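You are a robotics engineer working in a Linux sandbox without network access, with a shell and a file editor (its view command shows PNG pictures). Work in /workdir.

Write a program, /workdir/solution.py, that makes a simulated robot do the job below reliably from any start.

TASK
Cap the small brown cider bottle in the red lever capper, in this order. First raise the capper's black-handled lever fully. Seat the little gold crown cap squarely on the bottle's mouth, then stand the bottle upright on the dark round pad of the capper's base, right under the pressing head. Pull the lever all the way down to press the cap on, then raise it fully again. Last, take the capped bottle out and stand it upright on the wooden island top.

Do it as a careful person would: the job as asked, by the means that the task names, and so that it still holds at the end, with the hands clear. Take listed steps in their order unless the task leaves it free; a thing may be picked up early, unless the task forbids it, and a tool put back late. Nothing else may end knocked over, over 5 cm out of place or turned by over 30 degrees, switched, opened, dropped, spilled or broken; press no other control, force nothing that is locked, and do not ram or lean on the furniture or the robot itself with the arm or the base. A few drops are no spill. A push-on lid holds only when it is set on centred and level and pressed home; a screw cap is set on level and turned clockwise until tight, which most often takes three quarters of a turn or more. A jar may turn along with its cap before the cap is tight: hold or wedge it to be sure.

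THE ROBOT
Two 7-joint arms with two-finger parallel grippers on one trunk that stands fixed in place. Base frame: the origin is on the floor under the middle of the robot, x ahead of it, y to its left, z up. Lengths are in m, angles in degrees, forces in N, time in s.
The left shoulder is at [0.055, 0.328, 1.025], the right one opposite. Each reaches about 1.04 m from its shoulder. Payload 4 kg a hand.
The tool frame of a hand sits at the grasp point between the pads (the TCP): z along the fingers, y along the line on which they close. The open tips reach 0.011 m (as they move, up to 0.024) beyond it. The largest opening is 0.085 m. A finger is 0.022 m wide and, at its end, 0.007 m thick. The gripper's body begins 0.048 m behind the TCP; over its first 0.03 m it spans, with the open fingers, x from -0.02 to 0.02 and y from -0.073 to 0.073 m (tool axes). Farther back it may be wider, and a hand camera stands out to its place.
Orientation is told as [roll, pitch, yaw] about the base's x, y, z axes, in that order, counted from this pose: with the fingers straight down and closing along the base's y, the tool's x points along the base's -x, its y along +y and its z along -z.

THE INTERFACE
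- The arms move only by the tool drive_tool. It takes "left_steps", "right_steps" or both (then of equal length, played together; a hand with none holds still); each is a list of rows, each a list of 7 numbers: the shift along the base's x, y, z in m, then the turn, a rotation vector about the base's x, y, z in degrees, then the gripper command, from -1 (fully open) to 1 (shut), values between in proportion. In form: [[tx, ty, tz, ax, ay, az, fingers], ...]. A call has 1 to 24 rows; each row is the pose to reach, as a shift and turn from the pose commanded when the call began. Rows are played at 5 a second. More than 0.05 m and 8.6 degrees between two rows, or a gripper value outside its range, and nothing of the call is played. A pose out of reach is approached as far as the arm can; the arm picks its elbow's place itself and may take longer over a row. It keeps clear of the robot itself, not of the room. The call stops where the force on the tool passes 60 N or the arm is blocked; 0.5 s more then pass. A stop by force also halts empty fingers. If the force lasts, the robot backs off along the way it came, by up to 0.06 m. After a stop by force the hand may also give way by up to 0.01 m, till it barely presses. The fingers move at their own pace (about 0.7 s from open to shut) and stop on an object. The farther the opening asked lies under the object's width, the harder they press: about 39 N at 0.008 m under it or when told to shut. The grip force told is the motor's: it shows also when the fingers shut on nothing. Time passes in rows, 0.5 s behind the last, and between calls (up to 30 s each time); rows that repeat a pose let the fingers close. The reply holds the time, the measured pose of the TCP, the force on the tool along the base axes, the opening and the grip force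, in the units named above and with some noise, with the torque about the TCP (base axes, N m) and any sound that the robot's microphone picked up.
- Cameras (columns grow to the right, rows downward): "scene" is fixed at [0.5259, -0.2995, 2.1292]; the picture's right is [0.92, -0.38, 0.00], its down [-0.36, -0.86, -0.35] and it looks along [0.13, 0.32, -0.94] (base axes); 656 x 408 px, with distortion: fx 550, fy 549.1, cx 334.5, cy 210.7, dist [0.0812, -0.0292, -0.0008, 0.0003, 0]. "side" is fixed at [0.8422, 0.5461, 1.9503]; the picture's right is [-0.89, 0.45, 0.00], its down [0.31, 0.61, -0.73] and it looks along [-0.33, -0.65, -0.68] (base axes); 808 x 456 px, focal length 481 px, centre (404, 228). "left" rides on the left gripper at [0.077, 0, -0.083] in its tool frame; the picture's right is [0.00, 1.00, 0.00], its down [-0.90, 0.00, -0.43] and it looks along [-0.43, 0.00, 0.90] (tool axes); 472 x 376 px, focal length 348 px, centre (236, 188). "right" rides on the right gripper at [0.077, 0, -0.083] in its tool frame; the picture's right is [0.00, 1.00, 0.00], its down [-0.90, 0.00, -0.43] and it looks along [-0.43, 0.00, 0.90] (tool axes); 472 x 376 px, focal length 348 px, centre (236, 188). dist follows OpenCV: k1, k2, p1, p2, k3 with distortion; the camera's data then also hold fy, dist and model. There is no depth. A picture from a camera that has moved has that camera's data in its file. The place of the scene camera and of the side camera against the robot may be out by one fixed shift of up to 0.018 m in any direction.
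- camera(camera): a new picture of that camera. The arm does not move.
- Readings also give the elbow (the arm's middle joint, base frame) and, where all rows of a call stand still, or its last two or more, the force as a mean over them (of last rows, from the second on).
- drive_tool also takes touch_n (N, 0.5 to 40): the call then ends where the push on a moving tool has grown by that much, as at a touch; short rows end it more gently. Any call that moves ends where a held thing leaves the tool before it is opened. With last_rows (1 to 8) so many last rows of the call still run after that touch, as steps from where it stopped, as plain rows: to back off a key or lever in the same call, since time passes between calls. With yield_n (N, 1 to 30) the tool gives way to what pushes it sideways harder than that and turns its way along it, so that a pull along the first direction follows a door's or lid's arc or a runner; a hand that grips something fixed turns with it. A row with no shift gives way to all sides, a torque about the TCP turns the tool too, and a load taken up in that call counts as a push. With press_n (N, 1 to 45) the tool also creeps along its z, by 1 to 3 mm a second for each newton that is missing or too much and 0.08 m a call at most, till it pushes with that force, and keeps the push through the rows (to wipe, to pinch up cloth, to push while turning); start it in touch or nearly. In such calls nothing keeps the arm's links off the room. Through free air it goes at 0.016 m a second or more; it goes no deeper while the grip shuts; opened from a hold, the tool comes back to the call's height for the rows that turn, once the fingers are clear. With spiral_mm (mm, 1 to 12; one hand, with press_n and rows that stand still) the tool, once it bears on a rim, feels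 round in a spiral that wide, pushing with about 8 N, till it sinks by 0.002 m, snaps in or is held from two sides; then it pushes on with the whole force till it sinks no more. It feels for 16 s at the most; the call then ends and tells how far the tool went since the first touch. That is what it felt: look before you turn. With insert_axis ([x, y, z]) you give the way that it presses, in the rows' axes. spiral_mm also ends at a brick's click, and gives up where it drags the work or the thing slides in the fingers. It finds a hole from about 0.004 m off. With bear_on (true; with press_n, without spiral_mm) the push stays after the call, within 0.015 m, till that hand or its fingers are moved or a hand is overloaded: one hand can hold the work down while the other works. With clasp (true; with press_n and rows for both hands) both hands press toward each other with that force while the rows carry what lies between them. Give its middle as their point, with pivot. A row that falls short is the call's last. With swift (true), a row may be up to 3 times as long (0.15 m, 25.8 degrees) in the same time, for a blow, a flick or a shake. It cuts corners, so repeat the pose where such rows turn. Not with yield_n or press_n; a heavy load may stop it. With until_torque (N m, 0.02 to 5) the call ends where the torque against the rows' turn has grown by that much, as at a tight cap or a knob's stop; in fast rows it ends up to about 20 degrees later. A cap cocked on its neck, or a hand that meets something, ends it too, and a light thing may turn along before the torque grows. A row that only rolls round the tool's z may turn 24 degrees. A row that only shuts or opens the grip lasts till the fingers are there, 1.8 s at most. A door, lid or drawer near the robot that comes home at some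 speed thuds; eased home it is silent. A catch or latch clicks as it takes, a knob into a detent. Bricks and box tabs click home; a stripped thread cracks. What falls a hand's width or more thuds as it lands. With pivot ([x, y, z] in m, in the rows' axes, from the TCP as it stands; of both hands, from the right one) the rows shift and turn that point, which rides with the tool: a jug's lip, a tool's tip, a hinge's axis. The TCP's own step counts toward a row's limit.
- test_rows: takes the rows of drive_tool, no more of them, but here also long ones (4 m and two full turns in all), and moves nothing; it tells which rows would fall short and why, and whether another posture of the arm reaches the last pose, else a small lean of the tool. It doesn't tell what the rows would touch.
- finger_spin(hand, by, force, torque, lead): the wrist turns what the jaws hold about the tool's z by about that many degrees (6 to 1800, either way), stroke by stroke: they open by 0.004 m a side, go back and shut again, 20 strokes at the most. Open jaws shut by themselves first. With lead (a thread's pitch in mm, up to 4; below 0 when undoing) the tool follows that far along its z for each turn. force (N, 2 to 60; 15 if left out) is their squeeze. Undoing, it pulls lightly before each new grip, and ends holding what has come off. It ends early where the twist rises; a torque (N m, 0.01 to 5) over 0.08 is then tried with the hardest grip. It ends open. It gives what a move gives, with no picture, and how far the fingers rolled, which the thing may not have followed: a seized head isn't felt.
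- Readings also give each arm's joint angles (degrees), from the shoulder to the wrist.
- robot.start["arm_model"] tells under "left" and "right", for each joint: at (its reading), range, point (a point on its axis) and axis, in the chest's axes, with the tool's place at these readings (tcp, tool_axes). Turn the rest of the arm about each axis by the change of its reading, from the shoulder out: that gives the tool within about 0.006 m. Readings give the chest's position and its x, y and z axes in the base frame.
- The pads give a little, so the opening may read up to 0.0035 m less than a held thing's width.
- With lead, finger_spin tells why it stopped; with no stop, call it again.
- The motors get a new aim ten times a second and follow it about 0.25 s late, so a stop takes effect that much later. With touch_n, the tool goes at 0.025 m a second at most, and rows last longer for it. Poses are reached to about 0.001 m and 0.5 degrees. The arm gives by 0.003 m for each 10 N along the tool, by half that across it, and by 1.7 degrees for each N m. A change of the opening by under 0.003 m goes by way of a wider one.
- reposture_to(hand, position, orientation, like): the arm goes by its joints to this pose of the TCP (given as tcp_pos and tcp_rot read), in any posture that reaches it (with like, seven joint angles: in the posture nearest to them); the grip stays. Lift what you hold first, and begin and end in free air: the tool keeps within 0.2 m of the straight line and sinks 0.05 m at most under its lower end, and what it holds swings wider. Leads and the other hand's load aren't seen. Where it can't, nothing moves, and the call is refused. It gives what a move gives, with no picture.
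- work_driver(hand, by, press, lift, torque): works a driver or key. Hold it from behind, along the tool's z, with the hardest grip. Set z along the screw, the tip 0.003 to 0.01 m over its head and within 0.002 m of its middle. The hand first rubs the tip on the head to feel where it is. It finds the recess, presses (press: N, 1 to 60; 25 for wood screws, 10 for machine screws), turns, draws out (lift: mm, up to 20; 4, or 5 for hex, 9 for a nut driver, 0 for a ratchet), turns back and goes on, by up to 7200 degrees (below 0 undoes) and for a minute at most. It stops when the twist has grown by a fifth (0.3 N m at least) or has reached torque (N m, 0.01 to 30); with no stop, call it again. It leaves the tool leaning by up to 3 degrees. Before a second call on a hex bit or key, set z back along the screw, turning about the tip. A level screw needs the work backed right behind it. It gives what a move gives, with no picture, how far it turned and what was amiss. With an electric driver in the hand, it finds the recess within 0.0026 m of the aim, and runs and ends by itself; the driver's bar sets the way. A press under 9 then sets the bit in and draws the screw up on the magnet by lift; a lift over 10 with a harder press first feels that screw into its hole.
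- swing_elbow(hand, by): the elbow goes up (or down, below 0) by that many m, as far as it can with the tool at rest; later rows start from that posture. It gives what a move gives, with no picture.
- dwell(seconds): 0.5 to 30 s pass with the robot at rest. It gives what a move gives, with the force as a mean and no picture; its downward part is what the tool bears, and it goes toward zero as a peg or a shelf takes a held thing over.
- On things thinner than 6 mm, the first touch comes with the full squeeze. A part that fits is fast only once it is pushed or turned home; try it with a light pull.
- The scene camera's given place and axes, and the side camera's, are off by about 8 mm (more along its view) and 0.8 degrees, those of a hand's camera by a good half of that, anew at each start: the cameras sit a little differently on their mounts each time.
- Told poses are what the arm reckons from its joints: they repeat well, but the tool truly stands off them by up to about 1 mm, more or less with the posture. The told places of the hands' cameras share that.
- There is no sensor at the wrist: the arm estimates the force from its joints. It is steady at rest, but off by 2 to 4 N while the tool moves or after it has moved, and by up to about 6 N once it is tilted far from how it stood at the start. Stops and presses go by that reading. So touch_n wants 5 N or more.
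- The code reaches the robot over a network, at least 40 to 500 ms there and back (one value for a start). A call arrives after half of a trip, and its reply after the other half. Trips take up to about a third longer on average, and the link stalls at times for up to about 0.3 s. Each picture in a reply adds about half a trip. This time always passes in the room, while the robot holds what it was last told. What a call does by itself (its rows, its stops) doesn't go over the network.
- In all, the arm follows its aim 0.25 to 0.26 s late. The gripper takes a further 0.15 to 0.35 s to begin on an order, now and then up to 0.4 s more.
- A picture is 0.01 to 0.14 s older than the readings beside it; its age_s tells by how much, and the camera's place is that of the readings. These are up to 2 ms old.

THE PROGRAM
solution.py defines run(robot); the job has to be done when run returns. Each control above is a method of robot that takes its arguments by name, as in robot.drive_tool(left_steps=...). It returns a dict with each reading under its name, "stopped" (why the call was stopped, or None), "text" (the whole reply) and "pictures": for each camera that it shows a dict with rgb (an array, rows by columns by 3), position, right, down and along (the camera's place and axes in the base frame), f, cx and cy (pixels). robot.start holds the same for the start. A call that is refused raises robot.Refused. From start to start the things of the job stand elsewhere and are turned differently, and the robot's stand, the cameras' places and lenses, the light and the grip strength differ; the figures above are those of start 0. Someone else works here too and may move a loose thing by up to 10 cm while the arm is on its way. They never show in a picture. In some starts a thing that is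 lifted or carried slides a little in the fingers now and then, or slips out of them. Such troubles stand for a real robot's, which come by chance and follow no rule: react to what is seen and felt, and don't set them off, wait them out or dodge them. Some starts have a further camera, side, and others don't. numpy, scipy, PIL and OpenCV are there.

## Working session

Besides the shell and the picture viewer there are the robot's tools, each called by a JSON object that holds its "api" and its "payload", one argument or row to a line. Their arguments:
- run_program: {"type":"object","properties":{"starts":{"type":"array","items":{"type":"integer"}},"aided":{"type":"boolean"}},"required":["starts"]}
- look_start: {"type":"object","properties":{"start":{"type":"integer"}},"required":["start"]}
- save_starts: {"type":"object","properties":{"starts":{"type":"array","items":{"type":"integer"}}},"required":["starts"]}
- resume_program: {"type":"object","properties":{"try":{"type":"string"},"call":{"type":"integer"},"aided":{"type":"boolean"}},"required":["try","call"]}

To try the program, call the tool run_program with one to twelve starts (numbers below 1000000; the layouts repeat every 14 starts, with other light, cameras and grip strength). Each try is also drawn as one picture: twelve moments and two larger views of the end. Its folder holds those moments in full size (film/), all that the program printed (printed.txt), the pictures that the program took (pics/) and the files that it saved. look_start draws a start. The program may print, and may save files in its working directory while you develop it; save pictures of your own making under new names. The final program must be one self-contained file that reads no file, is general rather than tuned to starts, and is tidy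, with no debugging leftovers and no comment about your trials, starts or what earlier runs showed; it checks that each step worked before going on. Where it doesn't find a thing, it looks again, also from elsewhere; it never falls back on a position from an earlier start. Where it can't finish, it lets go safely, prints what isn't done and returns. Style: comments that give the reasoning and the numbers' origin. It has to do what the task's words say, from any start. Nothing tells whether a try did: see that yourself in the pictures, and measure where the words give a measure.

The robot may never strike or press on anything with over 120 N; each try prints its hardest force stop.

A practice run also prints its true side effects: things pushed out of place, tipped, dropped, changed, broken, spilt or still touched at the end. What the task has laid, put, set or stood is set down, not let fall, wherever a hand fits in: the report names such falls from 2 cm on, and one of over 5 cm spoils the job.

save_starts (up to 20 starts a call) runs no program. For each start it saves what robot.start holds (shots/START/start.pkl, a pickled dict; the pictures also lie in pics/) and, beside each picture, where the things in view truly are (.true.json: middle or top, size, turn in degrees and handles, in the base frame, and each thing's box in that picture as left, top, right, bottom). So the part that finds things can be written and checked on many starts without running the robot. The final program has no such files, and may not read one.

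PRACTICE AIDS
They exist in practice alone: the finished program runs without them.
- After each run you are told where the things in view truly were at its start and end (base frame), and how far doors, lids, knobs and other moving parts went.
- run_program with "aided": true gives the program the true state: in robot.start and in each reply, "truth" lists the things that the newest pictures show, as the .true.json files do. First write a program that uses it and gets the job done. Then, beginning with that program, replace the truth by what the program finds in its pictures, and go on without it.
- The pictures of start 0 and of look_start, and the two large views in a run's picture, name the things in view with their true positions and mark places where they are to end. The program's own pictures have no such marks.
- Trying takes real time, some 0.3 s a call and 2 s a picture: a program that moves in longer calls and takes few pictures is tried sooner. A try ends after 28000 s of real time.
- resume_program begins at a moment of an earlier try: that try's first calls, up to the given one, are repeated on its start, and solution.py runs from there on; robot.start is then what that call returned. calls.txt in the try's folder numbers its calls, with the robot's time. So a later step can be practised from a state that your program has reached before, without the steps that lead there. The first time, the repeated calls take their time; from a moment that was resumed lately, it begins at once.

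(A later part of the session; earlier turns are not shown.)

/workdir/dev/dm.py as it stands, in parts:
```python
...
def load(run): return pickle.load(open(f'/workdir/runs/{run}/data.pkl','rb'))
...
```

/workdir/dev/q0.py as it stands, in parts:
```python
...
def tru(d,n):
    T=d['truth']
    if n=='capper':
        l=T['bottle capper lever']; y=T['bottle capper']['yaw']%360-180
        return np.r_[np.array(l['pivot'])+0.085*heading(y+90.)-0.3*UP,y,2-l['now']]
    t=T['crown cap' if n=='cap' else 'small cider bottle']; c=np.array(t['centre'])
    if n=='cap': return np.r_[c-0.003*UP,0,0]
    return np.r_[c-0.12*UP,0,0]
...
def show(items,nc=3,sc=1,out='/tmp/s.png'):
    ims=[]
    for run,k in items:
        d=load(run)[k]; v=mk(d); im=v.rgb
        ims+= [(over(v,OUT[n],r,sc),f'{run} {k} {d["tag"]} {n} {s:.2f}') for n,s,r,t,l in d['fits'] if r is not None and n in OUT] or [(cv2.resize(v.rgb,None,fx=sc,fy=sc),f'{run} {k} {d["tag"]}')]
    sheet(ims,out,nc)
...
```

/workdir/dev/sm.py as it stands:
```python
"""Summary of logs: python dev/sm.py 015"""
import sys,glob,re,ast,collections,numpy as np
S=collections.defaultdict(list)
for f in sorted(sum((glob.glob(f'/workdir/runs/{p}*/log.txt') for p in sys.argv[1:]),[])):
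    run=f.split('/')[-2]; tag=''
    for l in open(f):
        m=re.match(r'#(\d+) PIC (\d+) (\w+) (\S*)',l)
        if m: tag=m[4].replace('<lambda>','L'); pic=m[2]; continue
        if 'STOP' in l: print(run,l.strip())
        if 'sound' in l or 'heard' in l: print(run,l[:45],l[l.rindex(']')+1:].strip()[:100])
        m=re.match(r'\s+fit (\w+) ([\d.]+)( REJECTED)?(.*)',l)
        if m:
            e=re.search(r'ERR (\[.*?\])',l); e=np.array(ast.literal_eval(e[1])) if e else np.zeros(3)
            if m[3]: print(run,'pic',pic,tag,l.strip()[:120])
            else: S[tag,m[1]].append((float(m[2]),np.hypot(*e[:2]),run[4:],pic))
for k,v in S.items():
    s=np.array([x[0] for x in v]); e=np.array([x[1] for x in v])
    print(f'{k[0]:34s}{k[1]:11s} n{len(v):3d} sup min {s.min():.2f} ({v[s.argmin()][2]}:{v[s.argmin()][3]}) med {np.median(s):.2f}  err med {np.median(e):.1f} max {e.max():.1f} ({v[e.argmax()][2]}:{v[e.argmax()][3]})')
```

```bash
cd /workdir && python dev/sm.py 015 | cut -c1-190
```

```text
015_start200 pic 24 look_at_bottle<put_bottle fit plate 0.39 REJECTED [729.4, -162.1, 859.8] [-0.4, 89.9] ERR [-0.6, -0.1, -0.2]
015_start200 pic 28 look_at_bottle<approach_bottle fit plate 0.26 REJECTED [731.9, -163.0, 859.8] [-0.1, 89.9] ERR [1.9, -1.0, -0.2]
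015_start200 pic 36 look_at_bottle<approach_bottle fit plate 0.39 REJECTED [730.0, -162.6, 859.8] [-0.6, 89.9] ERR [0.0, -0.6, -0.2]
015_start201 pic 14 watch_cap<put_cap fit mouth 0.68 REJECTED [589.5, 132.1, 859.1] [0.0, 0.0] ERR [0.5, 1.1, -0.9]
015_start201 pic 18 watch_cap<put_cap fit mouth 0.66 REJECTED [589.1, 132.8, 859.1] [0.0, 0.0] ERR [0.1, 1.8, -0.9]
015_start201 pic 32 look_at_bottle<put_bottle fit plate 0.26 REJECTED [817.6, -162.5, 859.1] [0.2, 89.9] ERR [-0.4, -2.5, -0.9]
015_start201 pic 35 look_at_bottle<approach_bottle fit plate 0.46 REJECTED [818.1, -162.3, 859.1] [-0.2, 89.9] ERR [0.1, -2.3, -0.9]
015_start201 pic 43 look_at_bottle<approach_bottle fit plate 0.46 REJECTED [817.9, -162.3, 859.1] [-0.2, 89.8] ERR [-0.1, -2.3, -0.9]
015_start202 pic 24 look_at_bottle<put_bottle fit plate 0.39 REJECTED [729.1, -99.7, 860.7] [-0.3, 90.0] ERR [-0.9, 1.3, 0.7]
015_start202 pic 31 look_at_bottle<approach_bottle fit plate 0.49 REJECTED [729.1, -99.2, 860.7] [-0.1, 90.0] ERR [-0.9, 1.8, 0.7]
015_start202 pic 32 look_at_bottle<approach_bottle fit plate 0.46 REJECTED [729.0, -99.9, 860.7] [-0.3, 90.0] ERR [-1.0, 1.1, 0.7]
015_start203 pic 24 look_at_bottle<put_bottle fit plate 0.46 REJECTED [861.2, -59.8, 860.2] [-0.4, 89.6] ERR [-0.8, 0.2, 0.2]
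015_start203 pic 31 look_at_bottle<approach_bottle fit plate 0.49 REJECTED [863.9, -59.8, 860.2] [-0.0, 89.8] ERR [1.9, 0.2, 0.2]
015_start203 pic 32 look_at_bottle<approach_bottle fit plate 0.43 REJECTED [862.8, -59.6, 860.2] [0.9, 89.8] ERR [0.8, 0.4, 0.2]
015_start204 pic 31 look_at_bottle<approach_bottle fit plate 0.39 REJECTED [766.1, -106.5, 862.3] [0.2, 90.0] ERR [-0.9, 3.5, 2.3]
015_start205 pic 31 look_at_bottle<approach_bottle fit plate 0.46 REJECTED [678.1, -109.1, 861.4] [0.2, 89.9] ERR [0.1, 0.9, 1.4]
015_start205 #122 t170 r put_bottle<carry_bottle           heard=thud
015_start205 #123 t171 r put_bottle<carry_bottle           heard=thud, thud
015_start205 pic 37 inspect_bottle<carry_bottle fit cap 0.48 REJECTED [600.7, 266.7, 1101.5] [-7.1, 4.9] ERR [36.7, -102.3, 1101.5]
015_start205 pic 38 on_the_ground<seek_cap fit cap 0.31 REJECTED [737.1, -291.2, 861.4] [0.0, 0.0] ERR [173.1, -660.2, 861.4]
015_start205 pic 39 on_the_ground<seek_cap fit cap 0.48 REJECTED [827.3, 326.4, 861.4] [0.0, 0.0] ERR [263.3, -42.6, 861.4]
015_start205 pic 40 on_the_ground<seek_cap fit cap 0.48 REJECTED [622.9, -212.5, 881.4] [0.0, 0.0] ERR [58.9, -581.5, 881.4]
015_start205 pic 41 on_the_ground<seek_cap fit cap 0.38 REJECTED [789.5, 328.4, 861.4] [0.0, 0.0] ERR [225.5, -40.6, 861.4]
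015_start206 pic 31 look_at_bottle<approach_bottle fit plate 0.33 REJECTED [732.0, -221.6, 860.4] [-0.0, 89.8] ERR [2.0, 0.4, 0.4]
015_start206 pic 32 look_at_bottle<approach_bottle fit plate 0.46 REJECTED [730.7, -221.1, 860.4] [-0.6, 89.8] ERR [0.7, 0.9, 0.4]
015_start207 pic 24 look_at_bottle<put_bottle fit plate 0.26 REJECTED [697.9, -109.6, 860.1] [-0.0, 89.7] ERR [0.9, 0.4, 0.1]
015_start207 pic 31 look_at_bottle<approach_bottle fit plate 0.26 REJECTED [697.7, -109.4, 860.1] [0.1, 89.8] ERR [0.7, 0.6, 0.1]
015_start207 pic 32 look_at_bottle<approach_bottle fit plate 0.26 REJECTED [698.4, -109.3, 860.1] [0.1, 89.8] ERR [1.4, 0.7, 0.1]
015_start208 pic 24 look_at_bottle<put_bottle fit plate 0.46 REJECTED [793.5, -60.5, 862.4] [-0.5, 89.9] ERR [-0.5, -0.5, 2.4]
015_start208 pic 31 look_at_bottle<approach_bottle fit plate 0.36 REJECTED [795.1, -59.8, 862.4] [-0.1, 89.8] ERR [1.1, 0.2, 2.4]
015_start209 pic 24 look_at_bottle<put_bottle fit plate 0.30 REJECTED [728.6, -210.7, 860.8] [0.4, 89.8] ERR [-1.4, 1.3, 0.8]
015_start209 pic 31 look_at_bottle<approach_bottle fit plate 0.30 REJECTED [730.9, -212.0, 860.8] [0.1, 89.8] ERR [0.9, -0.0, 0.8]
015_start209 pic 32 look_at_bottle<approach_bottle fit plate 0.30 REJECTED [729.8, -210.7, 860.8] [0.1, 89.8] ERR [-0.2, 1.3, 0.8]
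015_start210 pic 5 work_lever<raise_lever fit lever 0.38 REJECTED [771.8, -109.5, 861.8] [-0.3, -9.2] ERR [1.8, 0.5, 1.8] -1.2
015_start210 pic 8 L<raise_lever fit lever 0.11 REJECTED [770.6, -102.7, 861.8] [0.1, 25.1] ERR [0.6, 7.3, 1.8] 33.1
015_start210 pic 10 work_lever<raise_lever fit lever 0.24 REJECTED [778.5, -105.8, 861.8] [0.1, -9.0] ERR [8.5, 4.2, 1.8] -1.0
015_start210 pic 13 L<raise_lever fit lever 0.11 REJECTED [771.1, -103.2, 861.8] [0.1, 25.1] ERR [1.1, 6.8, 1.8] 33.1
015_start210 pic 15 work_lever<raise_lever fit lever 0.34 REJECTED [779.1, -105.0, 861.8] [0.1, -9.2] ERR [9.1, 5.0, 1.8] -1.2
015_start210 pic 18 L<raise_lever fit lever 0.11 REJECTED [771.5, -103.5, 861.8] [0.1, 25.2] ERR [1.5, 6.5, 1.8] 33.2
015_start210 pic 20 work_lever<raise_lever fit lever 0.30 REJECTED [771.9, -109.0, 861.8] [0.2, -9.0] ERR [1.9, 1.0, 1.8] -1.0
015_start210 pic 23 L<raise_lever fit lever 0.07 REJECTED [768.2, -103.3, 861.8] [0.1, 25.1] ERR [-1.8, 6.7, 1.8] 33.1
015_start210 pic 25 work_lever<raise_lever fit lever 0.32 REJECTED [771.4, -108.8, 861.8] [0.1, -9.0] ERR [1.4, 1.2, 1.8] -1.0
015_start210 pic 28 L<raise_lever fit lever 0.11 REJECTED [767.8, -102.9, 861.8] [0.1, 25.0] ERR [-2.2, 7.1, 1.8] 33.0
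015_start210 STOP None ['right hand out of reach, approached as far as the arm can']
015_start210 STOP None ['right hand out of reach, approached as far as the arm can']
015_start210 STOP None ['right hand out of reach, approached as far as the arm can']
015_start210 STOP None ['right hand out of reach, approached as far as the arm can']
015_start210 STOP None ['right hand out of reach, approached as far as the arm can']
015_start210 STOP None ['right hand out of reach, approached as far as the arm can']
015_start211 pic 11 take_cap<seat_cap fit cap 0.06 REJECTED [561.2, -13.6, 859.4] [2.4, -2.5] ERR [-26.8, 91.4, -0.6]
015_start211 pic 30 look_at_bottle<put_bottle fit plate 0.39 REJECTED [765.0, -110.8, 859.6] [-0.5, 89.9] ERR [-0.0, -0.8, -0.4]
015_start211 pic 37 look_at_bottle<approach_bottle fit plate 0.43 REJECTED [765.7, -110.5, 859.6] [0.1, 89.9] ERR [0.7, -0.5, -0.4]
015_start211 pic 38 look_at_bottle<approach_bottle fit plate 0.30 REJECTED [767.1, -110.9, 859.6] [-0.1, 89.9] ERR [2.1, -0.9, -0.4]
survey                            finger      n 24 sup min 0.90 (start206:1) med 0.97  err med 0.0 max 0.0 (start200:0)
survey                            plate       n 12 sup min 0.96 (start202:2) med 0.97  err med 0.0 max 2.5 (start206:2)
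survey                            lever       n 12 sup min 0.56 (start202:2) med 0.67  err med 0.0 max 1.0 (start206:2)
L<survey                          front_edge  n 12 sup min 0.89 (start208:3) med 1.00  err med 0.0 max 0.0 (start200:3)
L<survey                          bottle      n 12 sup min 0.61 (start208:4) med 0.79  err med 1.9 max 3.9 (start203:4)
work_lever<raise_lever            lever       n 36 sup min 0.72 (start203:6) med 0.85  err med 1.6 max 4.3 (start201:6)
on_the_ground<seek_cap            cap         n 13 sup min 0.83 (start211:14) med 1.00  err med 1.4 max 2.8 (start203:8)
take_cap<seat_cap                 cap         n 38 sup min 0.73 (start203:11) med 0.98  err med 0.7 max 2.5 (start201:9)
watch_cap<take_cap                cap         n 12 sup min 0.73 (start211:18) med 0.80  err med 0.9 max 2.1 (start201:12)
watch_cap<put_cap                 cap         n 40 sup min 0.75 (start201:14) med 0.85  err med 0.8 max 2.6 (start201:17)
watch_cap<put_cap                 mouth       n 26 sup min 0.80 (start201:22) med 0.98  err med 0.7 max 1.3 (start201:17)
put_cap<seat_cap                  cap         n 12 sup min 0.71 (start211:22) med 0.85  err med 0.7 max 1.5 (start201:24)
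inspect_bottle<carry_bottle       bottle      n 54 sup min 0.77 (start202:17) med 0.91  err med 1.8 max 4.0 (start204:25)
inspect_bottle<carry_bottle       cap         n 53 sup min 0.83 (start200:17) med 0.92  err med 1.2 max 3.0 (start204:30)
look_at_bottle<approach_bottle    bottle      n 60 sup min 0.60 (start204:19) med 0.85  err med 1.4 max 3.9 (start206:19)
take_bottle<carry_bottle          bottle      n 22 sup min 0.65 (start204:33) med 0.94  err med 0.7 max 3.7 (start204:20)
watch_bottle<put_bottle           bottle      n 44 sup min 0.80 (start201:29) med 0.95  err med 2.7 max 13.3 (start205:35)
watch_capper<put_bottle           plate       n 11 sup min 0.85 (start202:22) med 0.96  err med 2.4 max 6.5 (start203:22)
look_at_bottle<put_bottle         bottle      n 22 sup min 0.65 (start204:36) med 0.90  err med 1.0 max 4.1 (start206:36)
look_at_bottle<approach_bottle    plate       n  7 sup min 0.53 (start201:36) med 0.53  err med 1.3 max 3.1 (start204:32)
work_lever<press                  lever       n 33 sup min 0.59 (start208:27) med 0.93  err med 1.7 max 8.1 (start208:27)
L<look_again                      bottle      n 13 sup min 0.93 (start210:45) med 0.95  err med 1.9 max 2.9 (start210:45)
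capper_again<look_again           plate       n 13 sup min 0.96 (start210:51) med 0.97  err med 2.6 max 5.9 (start201:20)
look_at_bottle<put_bottle         plate       n  3 sup min 0.53 (start205:24) med 0.53  err med 0.9 max 2.9 (start204:24)
L<raise_lever                     lever       n  5 sup min 0.63 (start210:9) med 0.69  err med 2.6 max 3.1 (start210:9)
```

```bash
cd /workdir && sed -n '/#1[0-9][0-9]/,$p' runs/015_start205/log.txt | cut -c1-170 | head -70
```

```text
#100 t143 l free_spot<bottle_to_table        [0.4702 0.45   1.3806] F [-2.9, -0.9, -0.9] w 0.05 J [-44, 9, 11, 60, -60, 106, 74]
#101 t144 l carry_bottle<bottle_to_table     [0.4702 0.4499 1.3806] F [-3.1, -0.8, -0.6] w 0.05 J [-44, 9, 11, 60, -60, 106, 74]
#102 t145 r carry_bottle<bottle_to_table     [ 0.5206 -0.0806  1.2205] F [-0.9, 1.4, -1.3] w 0.0847 J [85, 12, 27, 113, -89, -65, 57]
#103 PIC 30 right inspect_bottle<carry_bottle TRUE b[ 679. -111.  880.] 0 c[ 679. -111. 1120.] 0
      fit bottle 1.00 [678.6, -110.6, 881.4] [0.0, 0.0] ERR [-0.4, 0.4, 1.4]
      fit cap 0.94 [678.8, -110.6, 1120.6] [-0.5, -0.4] ERR [-0.2, 0.4, 0.6]
#104 t148 r approach_bottle<carry_bottle     [ 0.565  -0.0889  1.0868] F [0.0, 1.5, -0.7] w 0.0847 J [77, 29, 29, 122, -75, -57, 26]
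#105 PIC 31 right look_at_bottle<approach_bottle TRUE b[ 679. -111.  880.] 0 c[ 679. -111. 1120.] 0
      fit bottle 1.00 [678.2, -110.5, 881.4] [0.0, 0.0] ERR [-0.8, 0.5, 1.4]
      fit plate 0.46 REJECTED [678.1, -109.1, 861.4] [0.2, 89.9] ERR [0.1, 0.9, 1.4]
#106 t150 r approach_bottle<carry_bottle     [ 0.6097 -0.0971  0.9816] F [0.3, 1.0, 0.3] w 0.0847 J [68, 47, 27, 120, -64, -58, 5]
#107 PIC 32 right look_at_bottle<approach_bottle TRUE b[ 679. -111.  880.] 0 c[ 679. -111. 1120.] 0
      fit bottle 0.97 [679.7, -110.9, 881.4] [0.0, 0.0] ERR [0.7, 0.1, 1.4]
      fit plate 0.53 [676.8, -109.5, 861.4] [-0.1, 89.9] ERR [-1.2, 0.5, 1.4]
#108 t151 r take_bottle<carry_bottle         [ 0.6761 -0.1109  0.9812] F [-0.3, 2.9, -1.3] w 0.0847 J [61, 49, 29, 113, -58, -53, 6]
#109 PIC 33 right take_bottle<carry_bottle TRUE b[ 679. -111.  880.] 0 c[ 679. -111. 1120.] 0
      fit bottle 1.00 [679.5, -111.1, 881.4] [0.0, 0.0] ERR [0.5, -0.1, 1.4]
#110 t154 r take_bottle<carry_bottle         [ 0.6758 -0.1101  0.9815] F [-0.3, 1.8, -1.2] w 0.0616 J [61, 49, 29, 113, -58, -53, 5]
#111 t155 r put_bottle<carry_bottle          [ 0.6757 -0.1086  0.9967] F [0.0, 0.7, -7.3] w 0.0616 J [61, 47, 29, 113, -58, -51, 8]
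#112 PIC 34 right watch_bottle<put_bottle TRUE b[ 680. -110.  895.] 0 c[ 680. -109. 1135.] 0
      fit bottle 0.96 [678.3, -108.9, 896.2] [0.7, -0.2] ERR [-1.7, 1.1, 1.2]
#113 t161 r put_bottle<carry_bottle          [0.6091 0.205  0.9959] F [0.5, -1.1, -4.9] w 0.0616 J [61, 48, 17, 103, -14, -50, -5]
#114 t162 r put_bottle<carry_bottle          [0.6045 0.2791 0.996 ] F [0.2, -4.0, -6.3] w 0.0612 J [55, 51, 12, 94, 2, -46, -10]
#115 PIC 35 right watch_bottle<put_bottle TRUE b[607. 282. 894.] 0 c[ 607.  282. 1134.] 0
      fit bottle 0.88 [613.6, 293.6, 890.8] [-3.5, -5.0] ERR [6.6, 11.6, -3.2]
#116 t164 r put_bottle<carry_bottle          [0.6045 0.2766 0.9764] F [0.4, -0.8, -6.0] w 0.0612 J [55, 50, 11, 92, 3, -37, -10]
#117 t165 r put_bottle<carry_bottle          [0.6044 0.2766 0.9718] F [0.0, -2.6, -5.5] w 0.0612 J [55, 50, 11, 92, 3, -38, -10]
#118 t166 r put_bottle<carry_bottle          [0.6048 0.2769 0.9686] F [0.8, -1.1, -5.6] w 0.0612 J [55, 50, 11, 92, 3, -38, -10]
#119 t166 r put_bottle<carry_bottle          [0.6046 0.2769 0.9655] F [1.4, -1.4, -5.7] w 0.0612 J [55, 51, 11, 92, 3, -39, -10]
#120 t167 r put_bottle<carry_bottle          [0.6044 0.2766 0.9653] F [1.3, -3.3, -1.9] w 0.0612 J [55, 51, 11, 93, 3, -39, -10]
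#121 t168 r put_bottle<carry_bottle          [0.6044 0.2766 0.9653] F [1.3, -2.5, -2.5] w 0.0612 J [55, 51, 11, 93, 3, -39, -10]
#122 t170 r put_bottle<carry_bottle          [0.6044 0.2765 0.9652] F [1.5, -1.6, 0.0] w 0.0851 J [55, 51, 11, 93, 3, -39, -10] heard=thud
#123 t171 r put_bottle<carry_bottle          [0.5604 0.2307 0.9618] F [2.0, -1.9, -0.2] w 0.0851 J [56, 50, 12, 107, 0, -59, -10] heard=thud, thud
#124 PIC 36 right look_at_bottle<put_bottle TRUE b[601. 270. 860.] 0 c[564. 369.   0.] 180
      fit bottle 0.67 [600.8, 269.1, 861.4] [0.0, 0.0] ERR [-0.2, -0.9, 1.4]
#125 t173 r leave_bottle<carry_bottle        [0.4991 0.1638 1.2013] F [1.7, -0.9, -0.7] w 0.0851 J [58, 14, 11, 113, 3, -28, -5]
#126 PIC 37 right inspect_bottle<carry_bottle TRUE b[601. 270. 860.] 0 c[564. 369.   0.] 180
      fit bottle 0.93 [600.7, 270.0, 861.4] [0.0, 0.0] ERR [-0.3, 0.0, 1.4]
      fit cap 0.48 REJECTED [600.7, 266.7, 1101.5] [-7.1, 4.9] ERR [36.7, -102.3, 1101.5]
#127 t178 r seat_cap                         [ 0.52   -0.42    1.3603] F [-0.7, 1.5, -1.5] w 0.0851 J [47, -24, 40, 134, -19, -48, 33]
#128 t182 l seek_cap<take_cap                [0.5007 0.0209 1.2104] F [-2.3, 0.7, 0.0] w 0.05 J [4, 12, -50, 77, 29, 65, -35]
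#129 PIC 38 left on_the_ground<seek_cap TRUE b[601. 270. 860.] 0 c[564. 369.   0.] 180
      fit cap 0.31 REJECTED [737.1, -291.2, 861.4] [0.0, 0.0] ERR [173.1, -660.2, 861.4]
#130 t184 l seek_cap<take_cap                [0.4996 0.3018 1.21  ] F [-1.4, -1.2, -0.1] w 0.05 J [-24, -7, -25, 92, -2, 59, -1]
#131 PIC 39 left on_the_ground<seek_cap TRUE b[601. 270. 860.] 0 c[564. 369.   0.] 180
      fit cap 0.48 REJECTED [827.3, 326.4, 861.4] [0.0, 0.0] ERR [263.3, -42.6, 861.4]
#132 t188 l seek_cap<take_cap                [ 0.4697 -0.1596  1.2096] F [-2.3, -0.7, -0.2] w 0.05 J [29, 27, -51, 62, 45, 70, -40]
#133 PIC 40 left on_the_ground<seek_cap TRUE b[601. 270. 860.] 0 c[564. 369.   0.] 180
      fit cap 0.48 REJECTED [622.9, -212.5, 881.4] [0.0, 0.0] ERR [58.9, -581.5, 881.4]
#134 t191 l seek_cap<take_cap                [0.5001 0.1198 1.2399] F [-2.6, -2.1, -0.5] w 0.05 J [-9, -9, -36, 97, 8, 41, -18]
#135 PIC 41 left on_the_ground<seek_cap TRUE b[601. 270. 860.] 0 c[564. 369.   0.] 180
      fit cap 0.38 REJECTED [789.5, 328.4, 861.4] [0.0, 0.0] ERR [225.5, -40.6, 861.4]
#136 t193 r rest                             [ 0.5199 -0.4196  1.3606] F [-1.4, 0.6, -0.9] w 0.0851 J [47, -23, 40, 134, -19, -48, 33]
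#137 t196 l rest                             [0.4699 0.4498 1.3803] F [-3.8, -3.6, -1.4] w 0.05 J [-14, 10, 52, 61, -69, 113, 78]
```

```bash
cd /workdir && python - <<'EOF'
import sys; sys.path.insert(0,'dev')
from q0 import *
show([('015_start205',35),('015_start205',34),('015_start210',5),('015_start210',8),('015_start210',2),('015_start201',14),('015_start208',27),('015_start203',22),('015_start204',19),('015_start201',6)],nc=4)
EOF
grep -B1 -A3 "STOP" runs/015_start210/log.txt | head -20 | cut -c1-170; head -40 runs/015_start210/log.txt | cut -c1-170
```

```text
      fit bottle 0.65 [607.5, 168.2, 861.8] [0.0, 0.0] ERR [1.5, 2.2, 1.8]
   STOP None ['right hand out of reach, approached as far as the arm can']
#148 t192 r take_bottle<carry_bottle         [0.5753 0.1376 0.961 ] F [1.6, 1.4, -0.8] w 0.0853 J [175, -93, 94, 120, -3, -73, 90]
#149 t194 r leave_bottle<carry_bottle        [0.5069 0.0781 1.2028] F [0.8, 1.4, -1.3] w 0.0853 J [167, -63, 66, 123, -45, -76, 96]
#150 t198 r rest<look_again                  [ 0.5193 -0.4183  1.3605] F [0.7, 3.0, 0.4] w 0.0853 J [114, -65, 36, 134, -40, -95, 105]
--
      fit bottle 0.66 [607.2, 167.8, 861.8] [0.0, 0.0] ERR [1.2, 1.8, 1.8]
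   STOP None ['right hand out of reach, approached as far as the arm can']
#164 t212 r take_bottle<carry_bottle         [0.586  0.1455 0.9627] F [0.6, 1.2, 0.3] w 0.0853 J [175, -95, 92, 117, -3, -70, 94]
#165 t215 r leave_bottle<carry_bottle        [0.518  0.086  1.2023] F [1.4, 1.9, -0.2] w 0.0853 J [168, -66, 65, 121, -44, -75, 100]
#166 t218 r rest<look_again                  [ 0.5193 -0.4195  1.3598] F [1.3, 1.6, -0.1] w 0.0853 J [116, -66, 35, 134, -40, -96, 107]
--
      fit bottle 0.73 [606.8, 167.1, 861.8] [0.0, 0.0] ERR [0.8, 1.1, 1.8]
   STOP None ['right hand out of reach, approached as far as the arm can']
#180 t231 r take_bottle<carry_bottle         [0.5796 0.1411 0.9614] F [0.7, 1.7, -1.1] w 0.0853 J [175, -93, 94, 118, -3, -72, 90]
#181 t234 r leave_bottle<carry_bottle        [0.5133 0.0811 1.2007] F [1.7, 2.2, -0.8] w 0.0853 J [167, -64, 66, 122, -44, -74, 96]
#182 t237 r rest<look_again                  [ 0.52   -0.4194  1.3592] F [1.6, 1.6, 0.5] w 0.0853 J [114, -65, 37, 135, -40, -94, 104]
--
      fit bottle 0.70 [607.1, 167.3, 861.8] [0.0, 0.0] ERR [1.1, 1.3, 1.8]
   STOP None ['right hand out of reach, approached as far as the arm can']
#1 t9 r survey                           [ 0.4597 -0.2699  1.3097] F [0.6, 0.4, -0.1] w 0.0853 J [20, -27, 14, 109, -12, 34, 21]
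#2 t17 l survey                           [0.4204 0.1702 1.2999] F [-0.1, 1.1, -0.6] w 0.0853 J [16, -19, -8, 93, 3, 58, -7]
#3 t18 r survey                           [ 0.4597 -0.2701  1.3098] F [1.3, 1.2, -1.1] w 0.0853 J [20, -27, 14, 109, -12, 34, 21]
#4 PIC 0 right survey TRUE b[606. 166. 860.] 0 c[599. -27. 860.] 0
      fit finger 0.98 [-3.1, -7.2, 5.8] [0.1, 0.1, -0.1]
#5 t20 l survey                           [0.4204 0.1703 1.2999] F [0.2, 1.0, -0.5] w 0.0853 J [16, -19, -8, 93, 3, 58, -7]
#6 PIC 1 left survey TRUE b[606. 166. 860.] 0 c[599. -27. 860.] 0
      fit finger 0.95 [-1.7, -5.7, -2.7] [-0.2, 0.4, -0.1]
#7 t22 r survey                           [ 0.4597 -0.2701  1.3098] F [1.1, 1.2, -0.9] w 0.0853 J [20, -27, 14, 109, -12, 34, 21]
#8 PIC 2 right survey TRUE b[606. 166. 860.] 0 c[599. -27. 860.] 0
      fit plate 0.97 [770.1, -108.7, 861.8] [-0.4, 0.0]
      fit lever 0.66 [769.0, -111.5, 861.8] [-0.2, -7.9]
#9 t23 l survey                           [0.4204 0.1703 1.2999] F [0.2, 1.1, -0.5] w 0.0853 J [16, -19, -8, 93, 3, 58, -7]
#10 PIC 3 left <lambda><survey TRUE b[606. 166. 860.] 0 c[599. -27. 860.] 0
      fit front_edge 1.00 [526.5, 89.9, 861.8] [-0.0]
#11 t24 l survey                           [0.4204 0.1703 1.2999] F [0.1, 1.1, -0.6] w 0.0853 J [16, -19, -8, 93, 3, 58, -7]
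#12 PIC 4 left <lambda><survey TRUE b[606. 166. 860.] 0 c[599. -27. 860.] 0
      fit bottle 0.62 [603.4, 166.5, 861.8] [0.0, 0.0] ERR [-2.6, 0.5, 1.8]
#13 t27 r survey                           [ 0.5194 -0.2699  1.42  ] F [0.1, 0.5, -0.2] w 0.0853 J [56, -25, 38, 128, -1, -39, 17]
#14 t28 r raise_lever                      [ 0.5196 -0.2701  1.4198] F [0.0, 0.7, -0.2] w 0.0853 J [56, -24, 38, 128, -1, -39, 17]
#15 t31 r work_lever<raise_lever           [0.6914 0.0126 1.129 ] F [1.1, 1.5, 0.0] w 0.0853 J [66, 42, 57, 113, 11, -54, 51]
#16 PIC 5 right work_lever<raise_lever TRUE b[606. 166. 860.] 0 c[599. -27. 860.] 0
      fit lever 0.38 REJECTED [771.8, -109.5, 861.8] [-0.3, -9.2] ERR [1.8, 0.5, 1.8] -1.2
#17 t35 r rest<look_again                  [ 0.5196 -0.4198  1.3604] F [0.9, 2.1, 0.8] w 0.0853 J [52, -26, 43, 135, -21, -49, 37]
#18 t37 l rest<look_again                  [0.4703 0.4497 1.3803] F [-0.1, 0.6, 0.6] w 0.0853 J [74, -24, 88, 61, -22, 89, 56]
#19 t38 l look_again                       [0.47   0.4501 1.3804] F [-0.4, 0.0, 0.0] w 0.0853 J [73, -24, 88, 61, -23, 88, 56]
#20 PIC 6 left <lambda><look_again TRUE b[606. 166. 860.] 0 c[599. -27. 860.] 0
      fit bottle 0.95 [606.9, 167.5, 861.8] [0.0, 0.0] ERR [0.9, 1.5, 1.8]
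#21 t39 l look_again                       [0.47   0.45   1.3804] F [-0.5, 0.1, 0.2] w 0.0853 J [73, -24, 88, 61, -23, 88, 56]
#22 PIC 7 left capper_again<look_again TRUE b[606. 166. 860.] 0 c[599. -27. 860.] 0
      fit plate 0.99 [772.5, -110.7, 861.8] [0.1, -7.9] ERR [2.5, -0.7, 1.8]
#23 t40 l look_again                       [0.47   0.4501 1.3804] F [-0.7, 0.2, 0.4] w 0.0853 J [73, -24, 88, 61, -23, 88, 56]
#24 t42 r raise_lever                      [ 0.5193 -0.2698  1.4203] F [0.7, 2.0, 0.3] w 0.0853 J [67, -29, 42, 128, -10, -40, 30]
#25 t42 r raise_lever                      [ 0.5194 -0.2703  1.4201] F [0.9, 2.3, 0.3] w 0.0853 J [67, -29, 42, 128, -10, -40, 30]
#26 PIC 8 right <lambda><raise_lever TRUE b[606. 166. 860.] 0 c[599. -27. 860.] 0
      fit lever 0.11 REJECTED [770.6, -102.7, 861.8] [0.1, 25.1] ERR [0.6, 7.3, 1.8] 33.1
#27 t45 r raise_lever                      [ 0.4603 -0.2701  1.3105] F [1.9, 1.9, 0.6] w 0.0853 J [10, -26, 10, 109, -23, 36, 30]
#28 PIC 9 right <lambda><raise_lever TRUE b[606. 166. 860.] 0 c[599. -27. 860.] 0
      fit lever 0.63 [769.9, -113.1, 861.8] [0.1, -7.9] ERR [-0.1, -3.1, 1.8] 0.1
#29 t47 r raise_lever                      [ 0.5196 -0.2699  1.4205] F [0.9, 1.7, -0.2] w 0.0853 J [65, -28, 41, 128, -8, -39, 28]
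```

View /tmp/s.png

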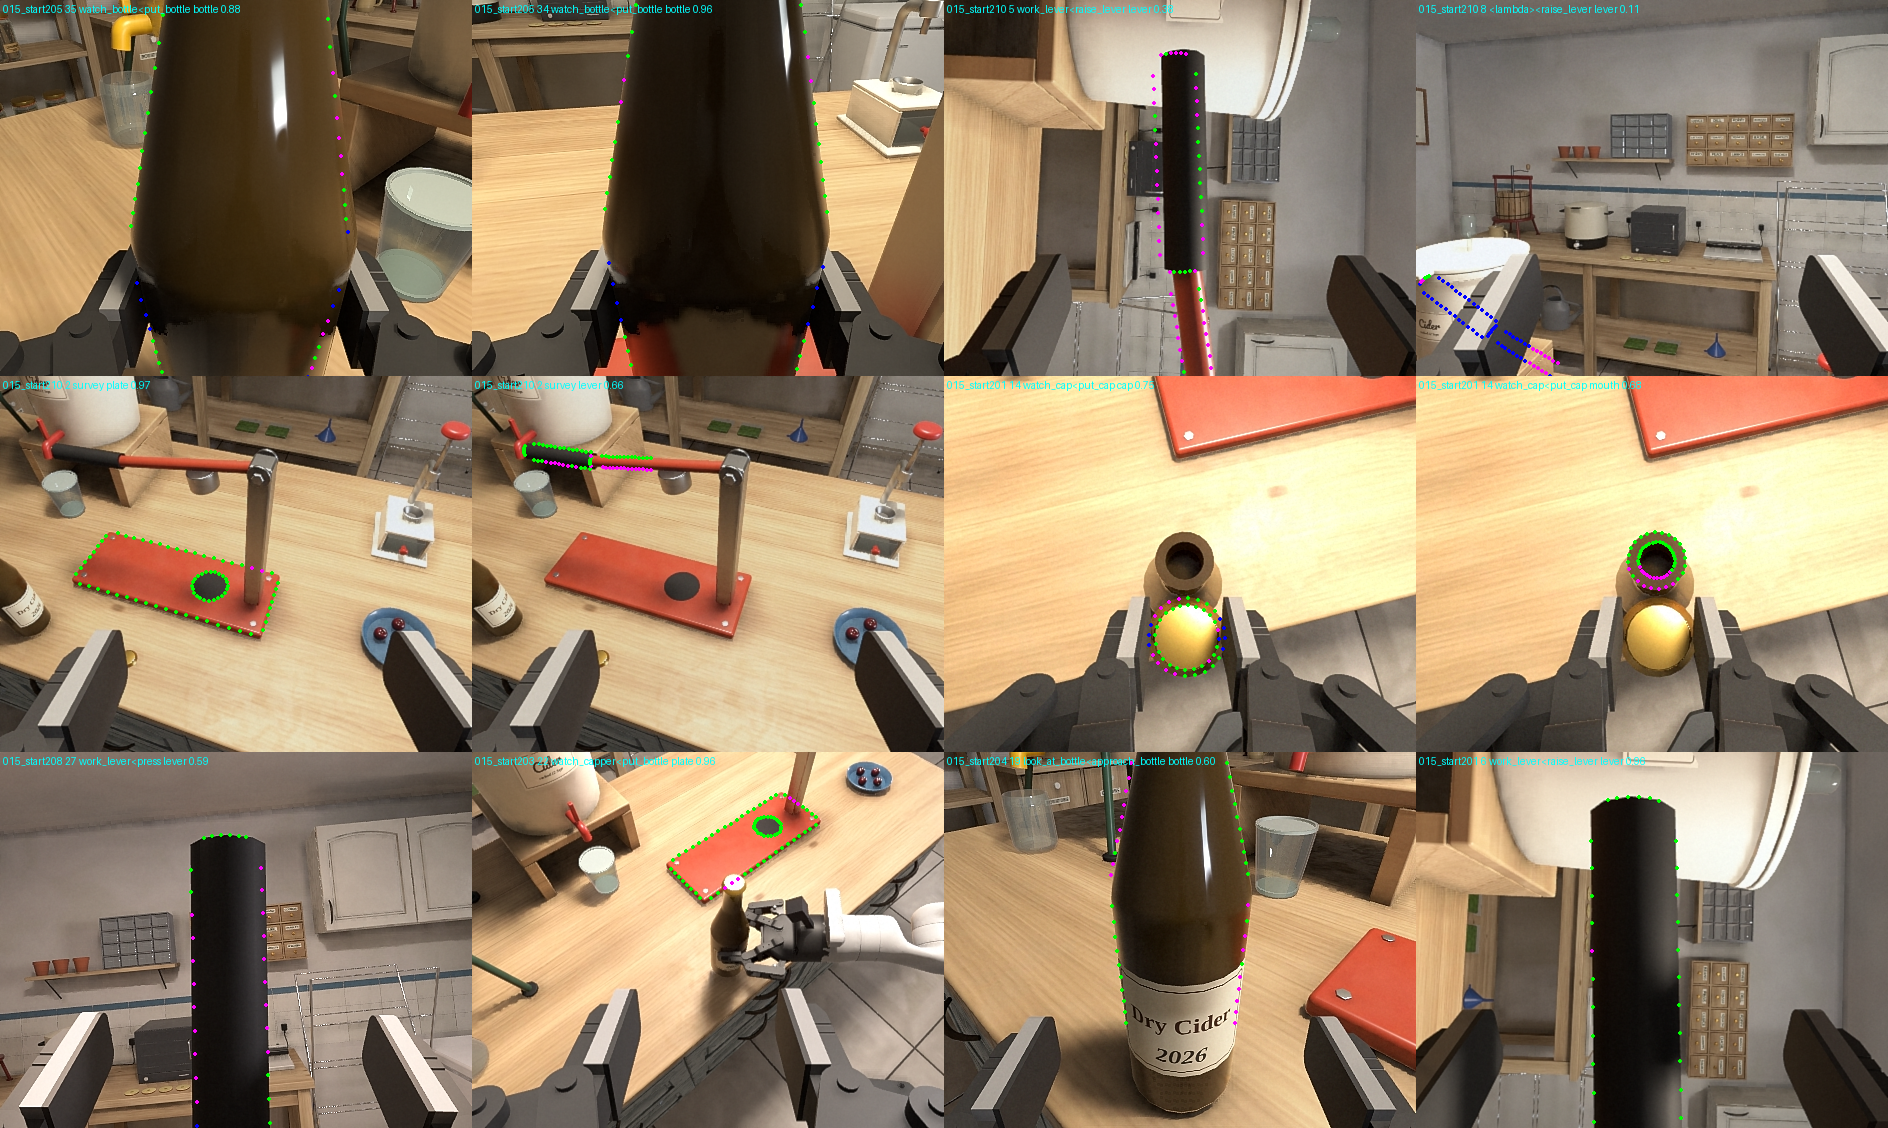

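```bash
cd /workdir && cat > dev/q1.py <<'EOF'
from q0 import *
for run in sorted(os.path.basename(p) for a in sys.argv[1:] for p in glob.glob(f'/workdir/runs/{a}*')):
    D=load(run); out=[]; prev=None
    for k,d in enumerate(D):
        for key,name,cam in (('watch_bottle','small cider bottle','right'),('watch_cap<','crown cap','left')):
            if d['tag'].startswith(key):
                t=d['truth'][name]; rel=(np.array(t['centre'])-d['place'])@d['axes']*1e3
                out.append(f"{k}:{name[:1]}{rel.round().astype(int).tolist()}t{t['tilt']:.0f}".replace(' ',''))
    print(run[4:],*out)
EOF
cd dev && python q1.py 014 015; cd ..; python - <<'EOF'
import re,glob,numpy as np,ast
for f in sorted(glob.glob('/workdir/runs/015*/log.txt')):
    J={'l':[],'r':[]}
    for l in open(f):
        m=re.match(r'#\d+ t\d+ (\w) .* J (\[.*?\])',l)
        if m: J[m[1]].append(ast.literal_eval(m[2]))
    print(f.split('/')[-2],*[(h,np.min(J[h],0).tolist(),np.max(J[h],0).tolist()) for h in 'lr'])
import pickle
s=pickle.load(open(sorted(glob.glob('/workdir/shots/*/start.pkl'))[0],'rb'))
for h in('left','right'): print([j['range'] for j in s['arm_model'][h]['joints']] if 'joints' in s['arm_model'][h] else s['arm_model'][h])
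EOF
```

```text
start154 13:c[-8,1,22]t0 14:c[-9,0,22]t4 15:c[-9,0,22]t4 16:c[-8,0,22]t0 22:s[19,0,0]t0 24:s[19,0,0]t0 35:s[18,0,1]t0 36:s[18,0,1]t0
start162 17:c[-8,0,21]t0 18:c[-8,1,21]t1 19:c[-8,0,21]t1 20:c[-8,0,22]t1 26:s[20,0,1]t0 28:s[21,0,1]t0 39:s[21,0,2]t0 40:s[21,0,2]t0
start200 12:c[-8,-1,20]t0 13:c[-9,0,21]t0 14:c[-9,-1,20]t0 15:c[-9,0,21]t0 21:s[20,0,0]t0 23:s[20,0,0]t0 38:s[20,1,1]t0 39:s[20,0,1]t0
start201 12:c[-13,2,25]t0 13:c[-11,1,25]t0 14:c[-10,2,25]t0 17:c[-10,2,26]t0 18:c[-11,1,24]t0 21:c[-10,1,25]t0 22:c[-11,2,25]t0 23:c[-11,1,26]t0 29:s[20,-3,1]t0 31:s[21,-2,0]t0 46:s[21,-3,-1]t0 47:s[21,-3,0]t0
start202 12:c[-11,0,23]t0 13:c[-10,1,23]t0 14:c[-10,0,23]t0 15:c[-10,0,23]t0 21:s[20,1,-1]t0 23:s[19,0,-1]t0 34:s[19,0,2]t0 35:s[19,0,2]t0
start203 12:c[-8,1,21]t0 13:c[-9,-1,20]t0 14:c[-9,0,21]t0 15:c[-10,0,21]t0 21:s[20,0,-1]t0 23:s[18,0,-1]t0 34:s[21,0,1]t0 35:s[20,0,1]t1
start204 12:c[-9,-1,21]t0 13:c[-9,0,23]t0 14:c[-9,-1,22]t0 15:c[-9,-1,22]t0 21:s[17,2,-1]t0 23:s[17,2,1]t1 34:s[18,2,2]t0 35:s[18,1,1]t0
start205 12:c[-9,0,22]t0 13:c[-10,-1,23]t0 14:c[-10,0,23]t1 15:c[-10,0,22]t0 21:s[19,0,2]t0 23:s[19,0,2]t0 34:s[19,1,2]t0 35:s[18,0,1]t0
start206 12:c[-9,0,21]t0 13:c[-9,-1,21]t0 14:c[-9,0,20]t0 15:c[-9,-1,21]t0 21:s[20,1,1]t0 23:s[20,1,1]t0 34:s[20,1,1]t0 35:s[18,1,1]t0
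start207 12:c[-8,0,22]t1 13:c[-8,0,22]t1 14:c[-8,0,22]t1 15:c[-8,0,22]t1 21:s[20,0,1]t0 23:s[20,0,1]t0 34:s[20,0,1]t0 35:s[21,0,0]t0
start208 12:c[-9,0,21]t0 13:c[-8,-1,23]t0 14:c[-8,0,22]t0 15:c[-8,1,22]t0 21:s[17,-1,0]t0 23:s[17,-1,0]t0 34:s[18,-1,-1]t0 35:s[17,-2,0]t0
start209 12:c[-9,0,22]t0 13:c[-10,0,22]t0 14:c[-9,0,21]t0 15:c[-10,-1,21]t0 21:s[20,2,1]t0 23:s[20,1,1]t0 34:s[19,1,2]t0 35:s[19,1,1]t0
start210 37:c[-9,0,22]t0 38:c[-9,-1,22]t0 39:c[-9,0,22]t0 40:c[-9,-1,22]t0
start211 18:c[-10,1,21]t0 19:c[-9,1,21]t0 20:c[-9,1,21]t0 21:c[-10,0,21]t0 27:s[21,-1,1]t0 29:s[21,0,2]t0 40:s[20,0,2]t0 41:s[20,0,1]t0
015_start200 ('l', [-43, -19, -26, 60, -60, 20, -49], [36, 42, 13, 97, 40, 106, 75]) ('r', [20, -27, 13, 97, -81, -72, -13], [82, 54, 60, 135, 15, 34, 54])
015_start201 ('l', [-41, -19, -27, 60, -64, 19, -55], [41, 39, 31, 93, 44, 109, 76]) ('r', [20, -27, 14, 86, -79, -79, -17], [89, 57, 71, 137, 20, 34, 50])
015_start202 ('l', [-66, -19, -26, 60, -54, 7, -48], [32, 32, 5, 108, 38, 102, 72]) ('r', [19, -27, 11, 89, -88, -70, -11], [82, 56, 57, 135, 8, 34, 60])
015_start203 ('l', [-72, -19, -26, 59, -52, 14, -45], [30, 38, -2, 96, 37, 101, 71]) ('r', [19, -27, 14, 69, -98, -58, -14], [73, 66, 60, 135, 16, 34, 66])
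015_start204 ('l', [-49, -19, -27, 60, -58, 11, -60], [41, 34, 5, 104, 47, 105, 74]) ('r', [19, -27, 13, 92, -88, -71, -14], [83, 55, 62, 135, 14, 34, 57])
015_start205 ('l', [-44, -19, -51, 60, -69, 7, -63], [43, 31, 52, 110, 49, 113, 78]) ('r', [19, -27, 11, 92, -89, -74, -10], [85, 53, 54, 135, 4, 34, 69])
015_start206 ('l', [-58, -19, -27, 59, -56, 23, -49], [36, 44, -6, 93, 41, 104, 73]) ('r', [20, -27, 14, 104, -73, -76, -16], [82, 50, 65, 135, 24, 34, 51])
015_start207 ('l', [-42, -19, -27, 60, -61, 9, -63], [44, 32, 15, 108, 49, 106, 75]) ('r', [19, -27, 12, 98, -88, -72, -11], [84, 54, 55, 135, 6, 34, 65])
015_start208 ('l', [-29, -19, -26, 60, -64, 5, -52], [36, 32, 31, 110, 41, 109, 76]) ('r', [20, -27, 12, 83, -94, -66, -11], [78, 59, 59, 135, 11, 34, 63])
015_start209 ('l', [-37, -19, -28, 60, -62, 21, -51], [38, 42, 21, 96, 42, 108, 75]) ('r', [20, -27, 14, 104, -74, -80, -14], [83, 49, 64, 139, 23, 34, 52])
015_start210 ('l', [-16, -24, -8, 61, -68, 10, -25], [74, 36, 88, 100, 14, 112, 77]) ('r', [-11, -95, 1, 93, -121, -96, 17], [175, 51, 136, 135, 15, 42, 137])
015_start211 ('l', [-38, -19, -28, 60, -69, 9, -61], [42, 40, 52, 107, 48, 113, 78]) ('r', [20, -27, 10, 94, -86, -66, -10], [77, 54, 59, 135, 12, 34, 57])
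{'at': [-106.65, -14.45, -83.48, 89.88, -14.62, 91.76, -156.67], 'range': [[-175.0, 175.0], [-126.0, 126.0], [-175.0, 175.0], [2.0, 145.0], [-175.0, 175.0], [-117.0, 117.0], [-175.0, 175.0]], 'point': [[0.06, 0.33, -0.1284], [0.0549, 0.3285, 0.0], [0.0638, 0.2764, 0.2037], [0.0813, 0.2204, 0.4059], [0.2756, 0.2959, 0.4106], [0.3732, 0.337, 0.4138], [0.3735, 0.3361, 0.2464]], 'axis': [[0.0, 0.0, -1.0], [-0.9581, -0.2865, 0.0], [0.0715, -0.239, 0.9684], [-0.3843, 0.8893, 0.2478], [0.9206, 0.3894, 0.0303], [-0.3894, 0.921, -0.0046], [0.0015, -0.0044, -1.0]], 'slides': [False, False, False, False, False, False, False], 'tcp': [0.3737, 0.3355, 0.1043], 'tool_axes': [[-1.0, 0.0072, -0.0015], [0.0072, 1.0, -0.0044], [0.0015, -0.0044, -1.0]]}
{'at': [-109.71, -22.0, -76.31, 89.86, -21.51, 95.16, -147.55], 'range': [[-175.0, 175.0], [-126.0, 126.0], [-175.0, 175.0], [2.0, 145.0], [-175.0, 175.0], [-117.0, 117.0], [-175.0, 175.0]], 'point': [[0.06, -0.33, -0.1284], [0.0549, -0.3282, 0.0], [0.0755, -0.2518, 0.1951], [0.1055, -0.1728, 0.3878], [0.2841, -0.279, 0.4044], [0.3733, -0.3354, 0.4141], [0.3736, -0.3352, 0.2466]], 'axis': [[0.0, 0.0, 1.0], [0.9414, -0.3373, 0.0], [-0.1264, -0.3527, -0.9272], [0.5267, 0.7682, -0.364], [-0.8409, 0.5334, -0.091], [0.5356, 0.8445, 0.0012], [-0.0015, -0.0005, 1.0]], 'slides': [False, False, False, False, False, False, False], 'tcp': [0.3738, -0.3351, 0.1046], 'tool_axes': [[-1.0, -0.0011, -0.0015], [-0.0011, 1.0, 0.0005], [0.0015, 0.0005, -1.0]]}
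```

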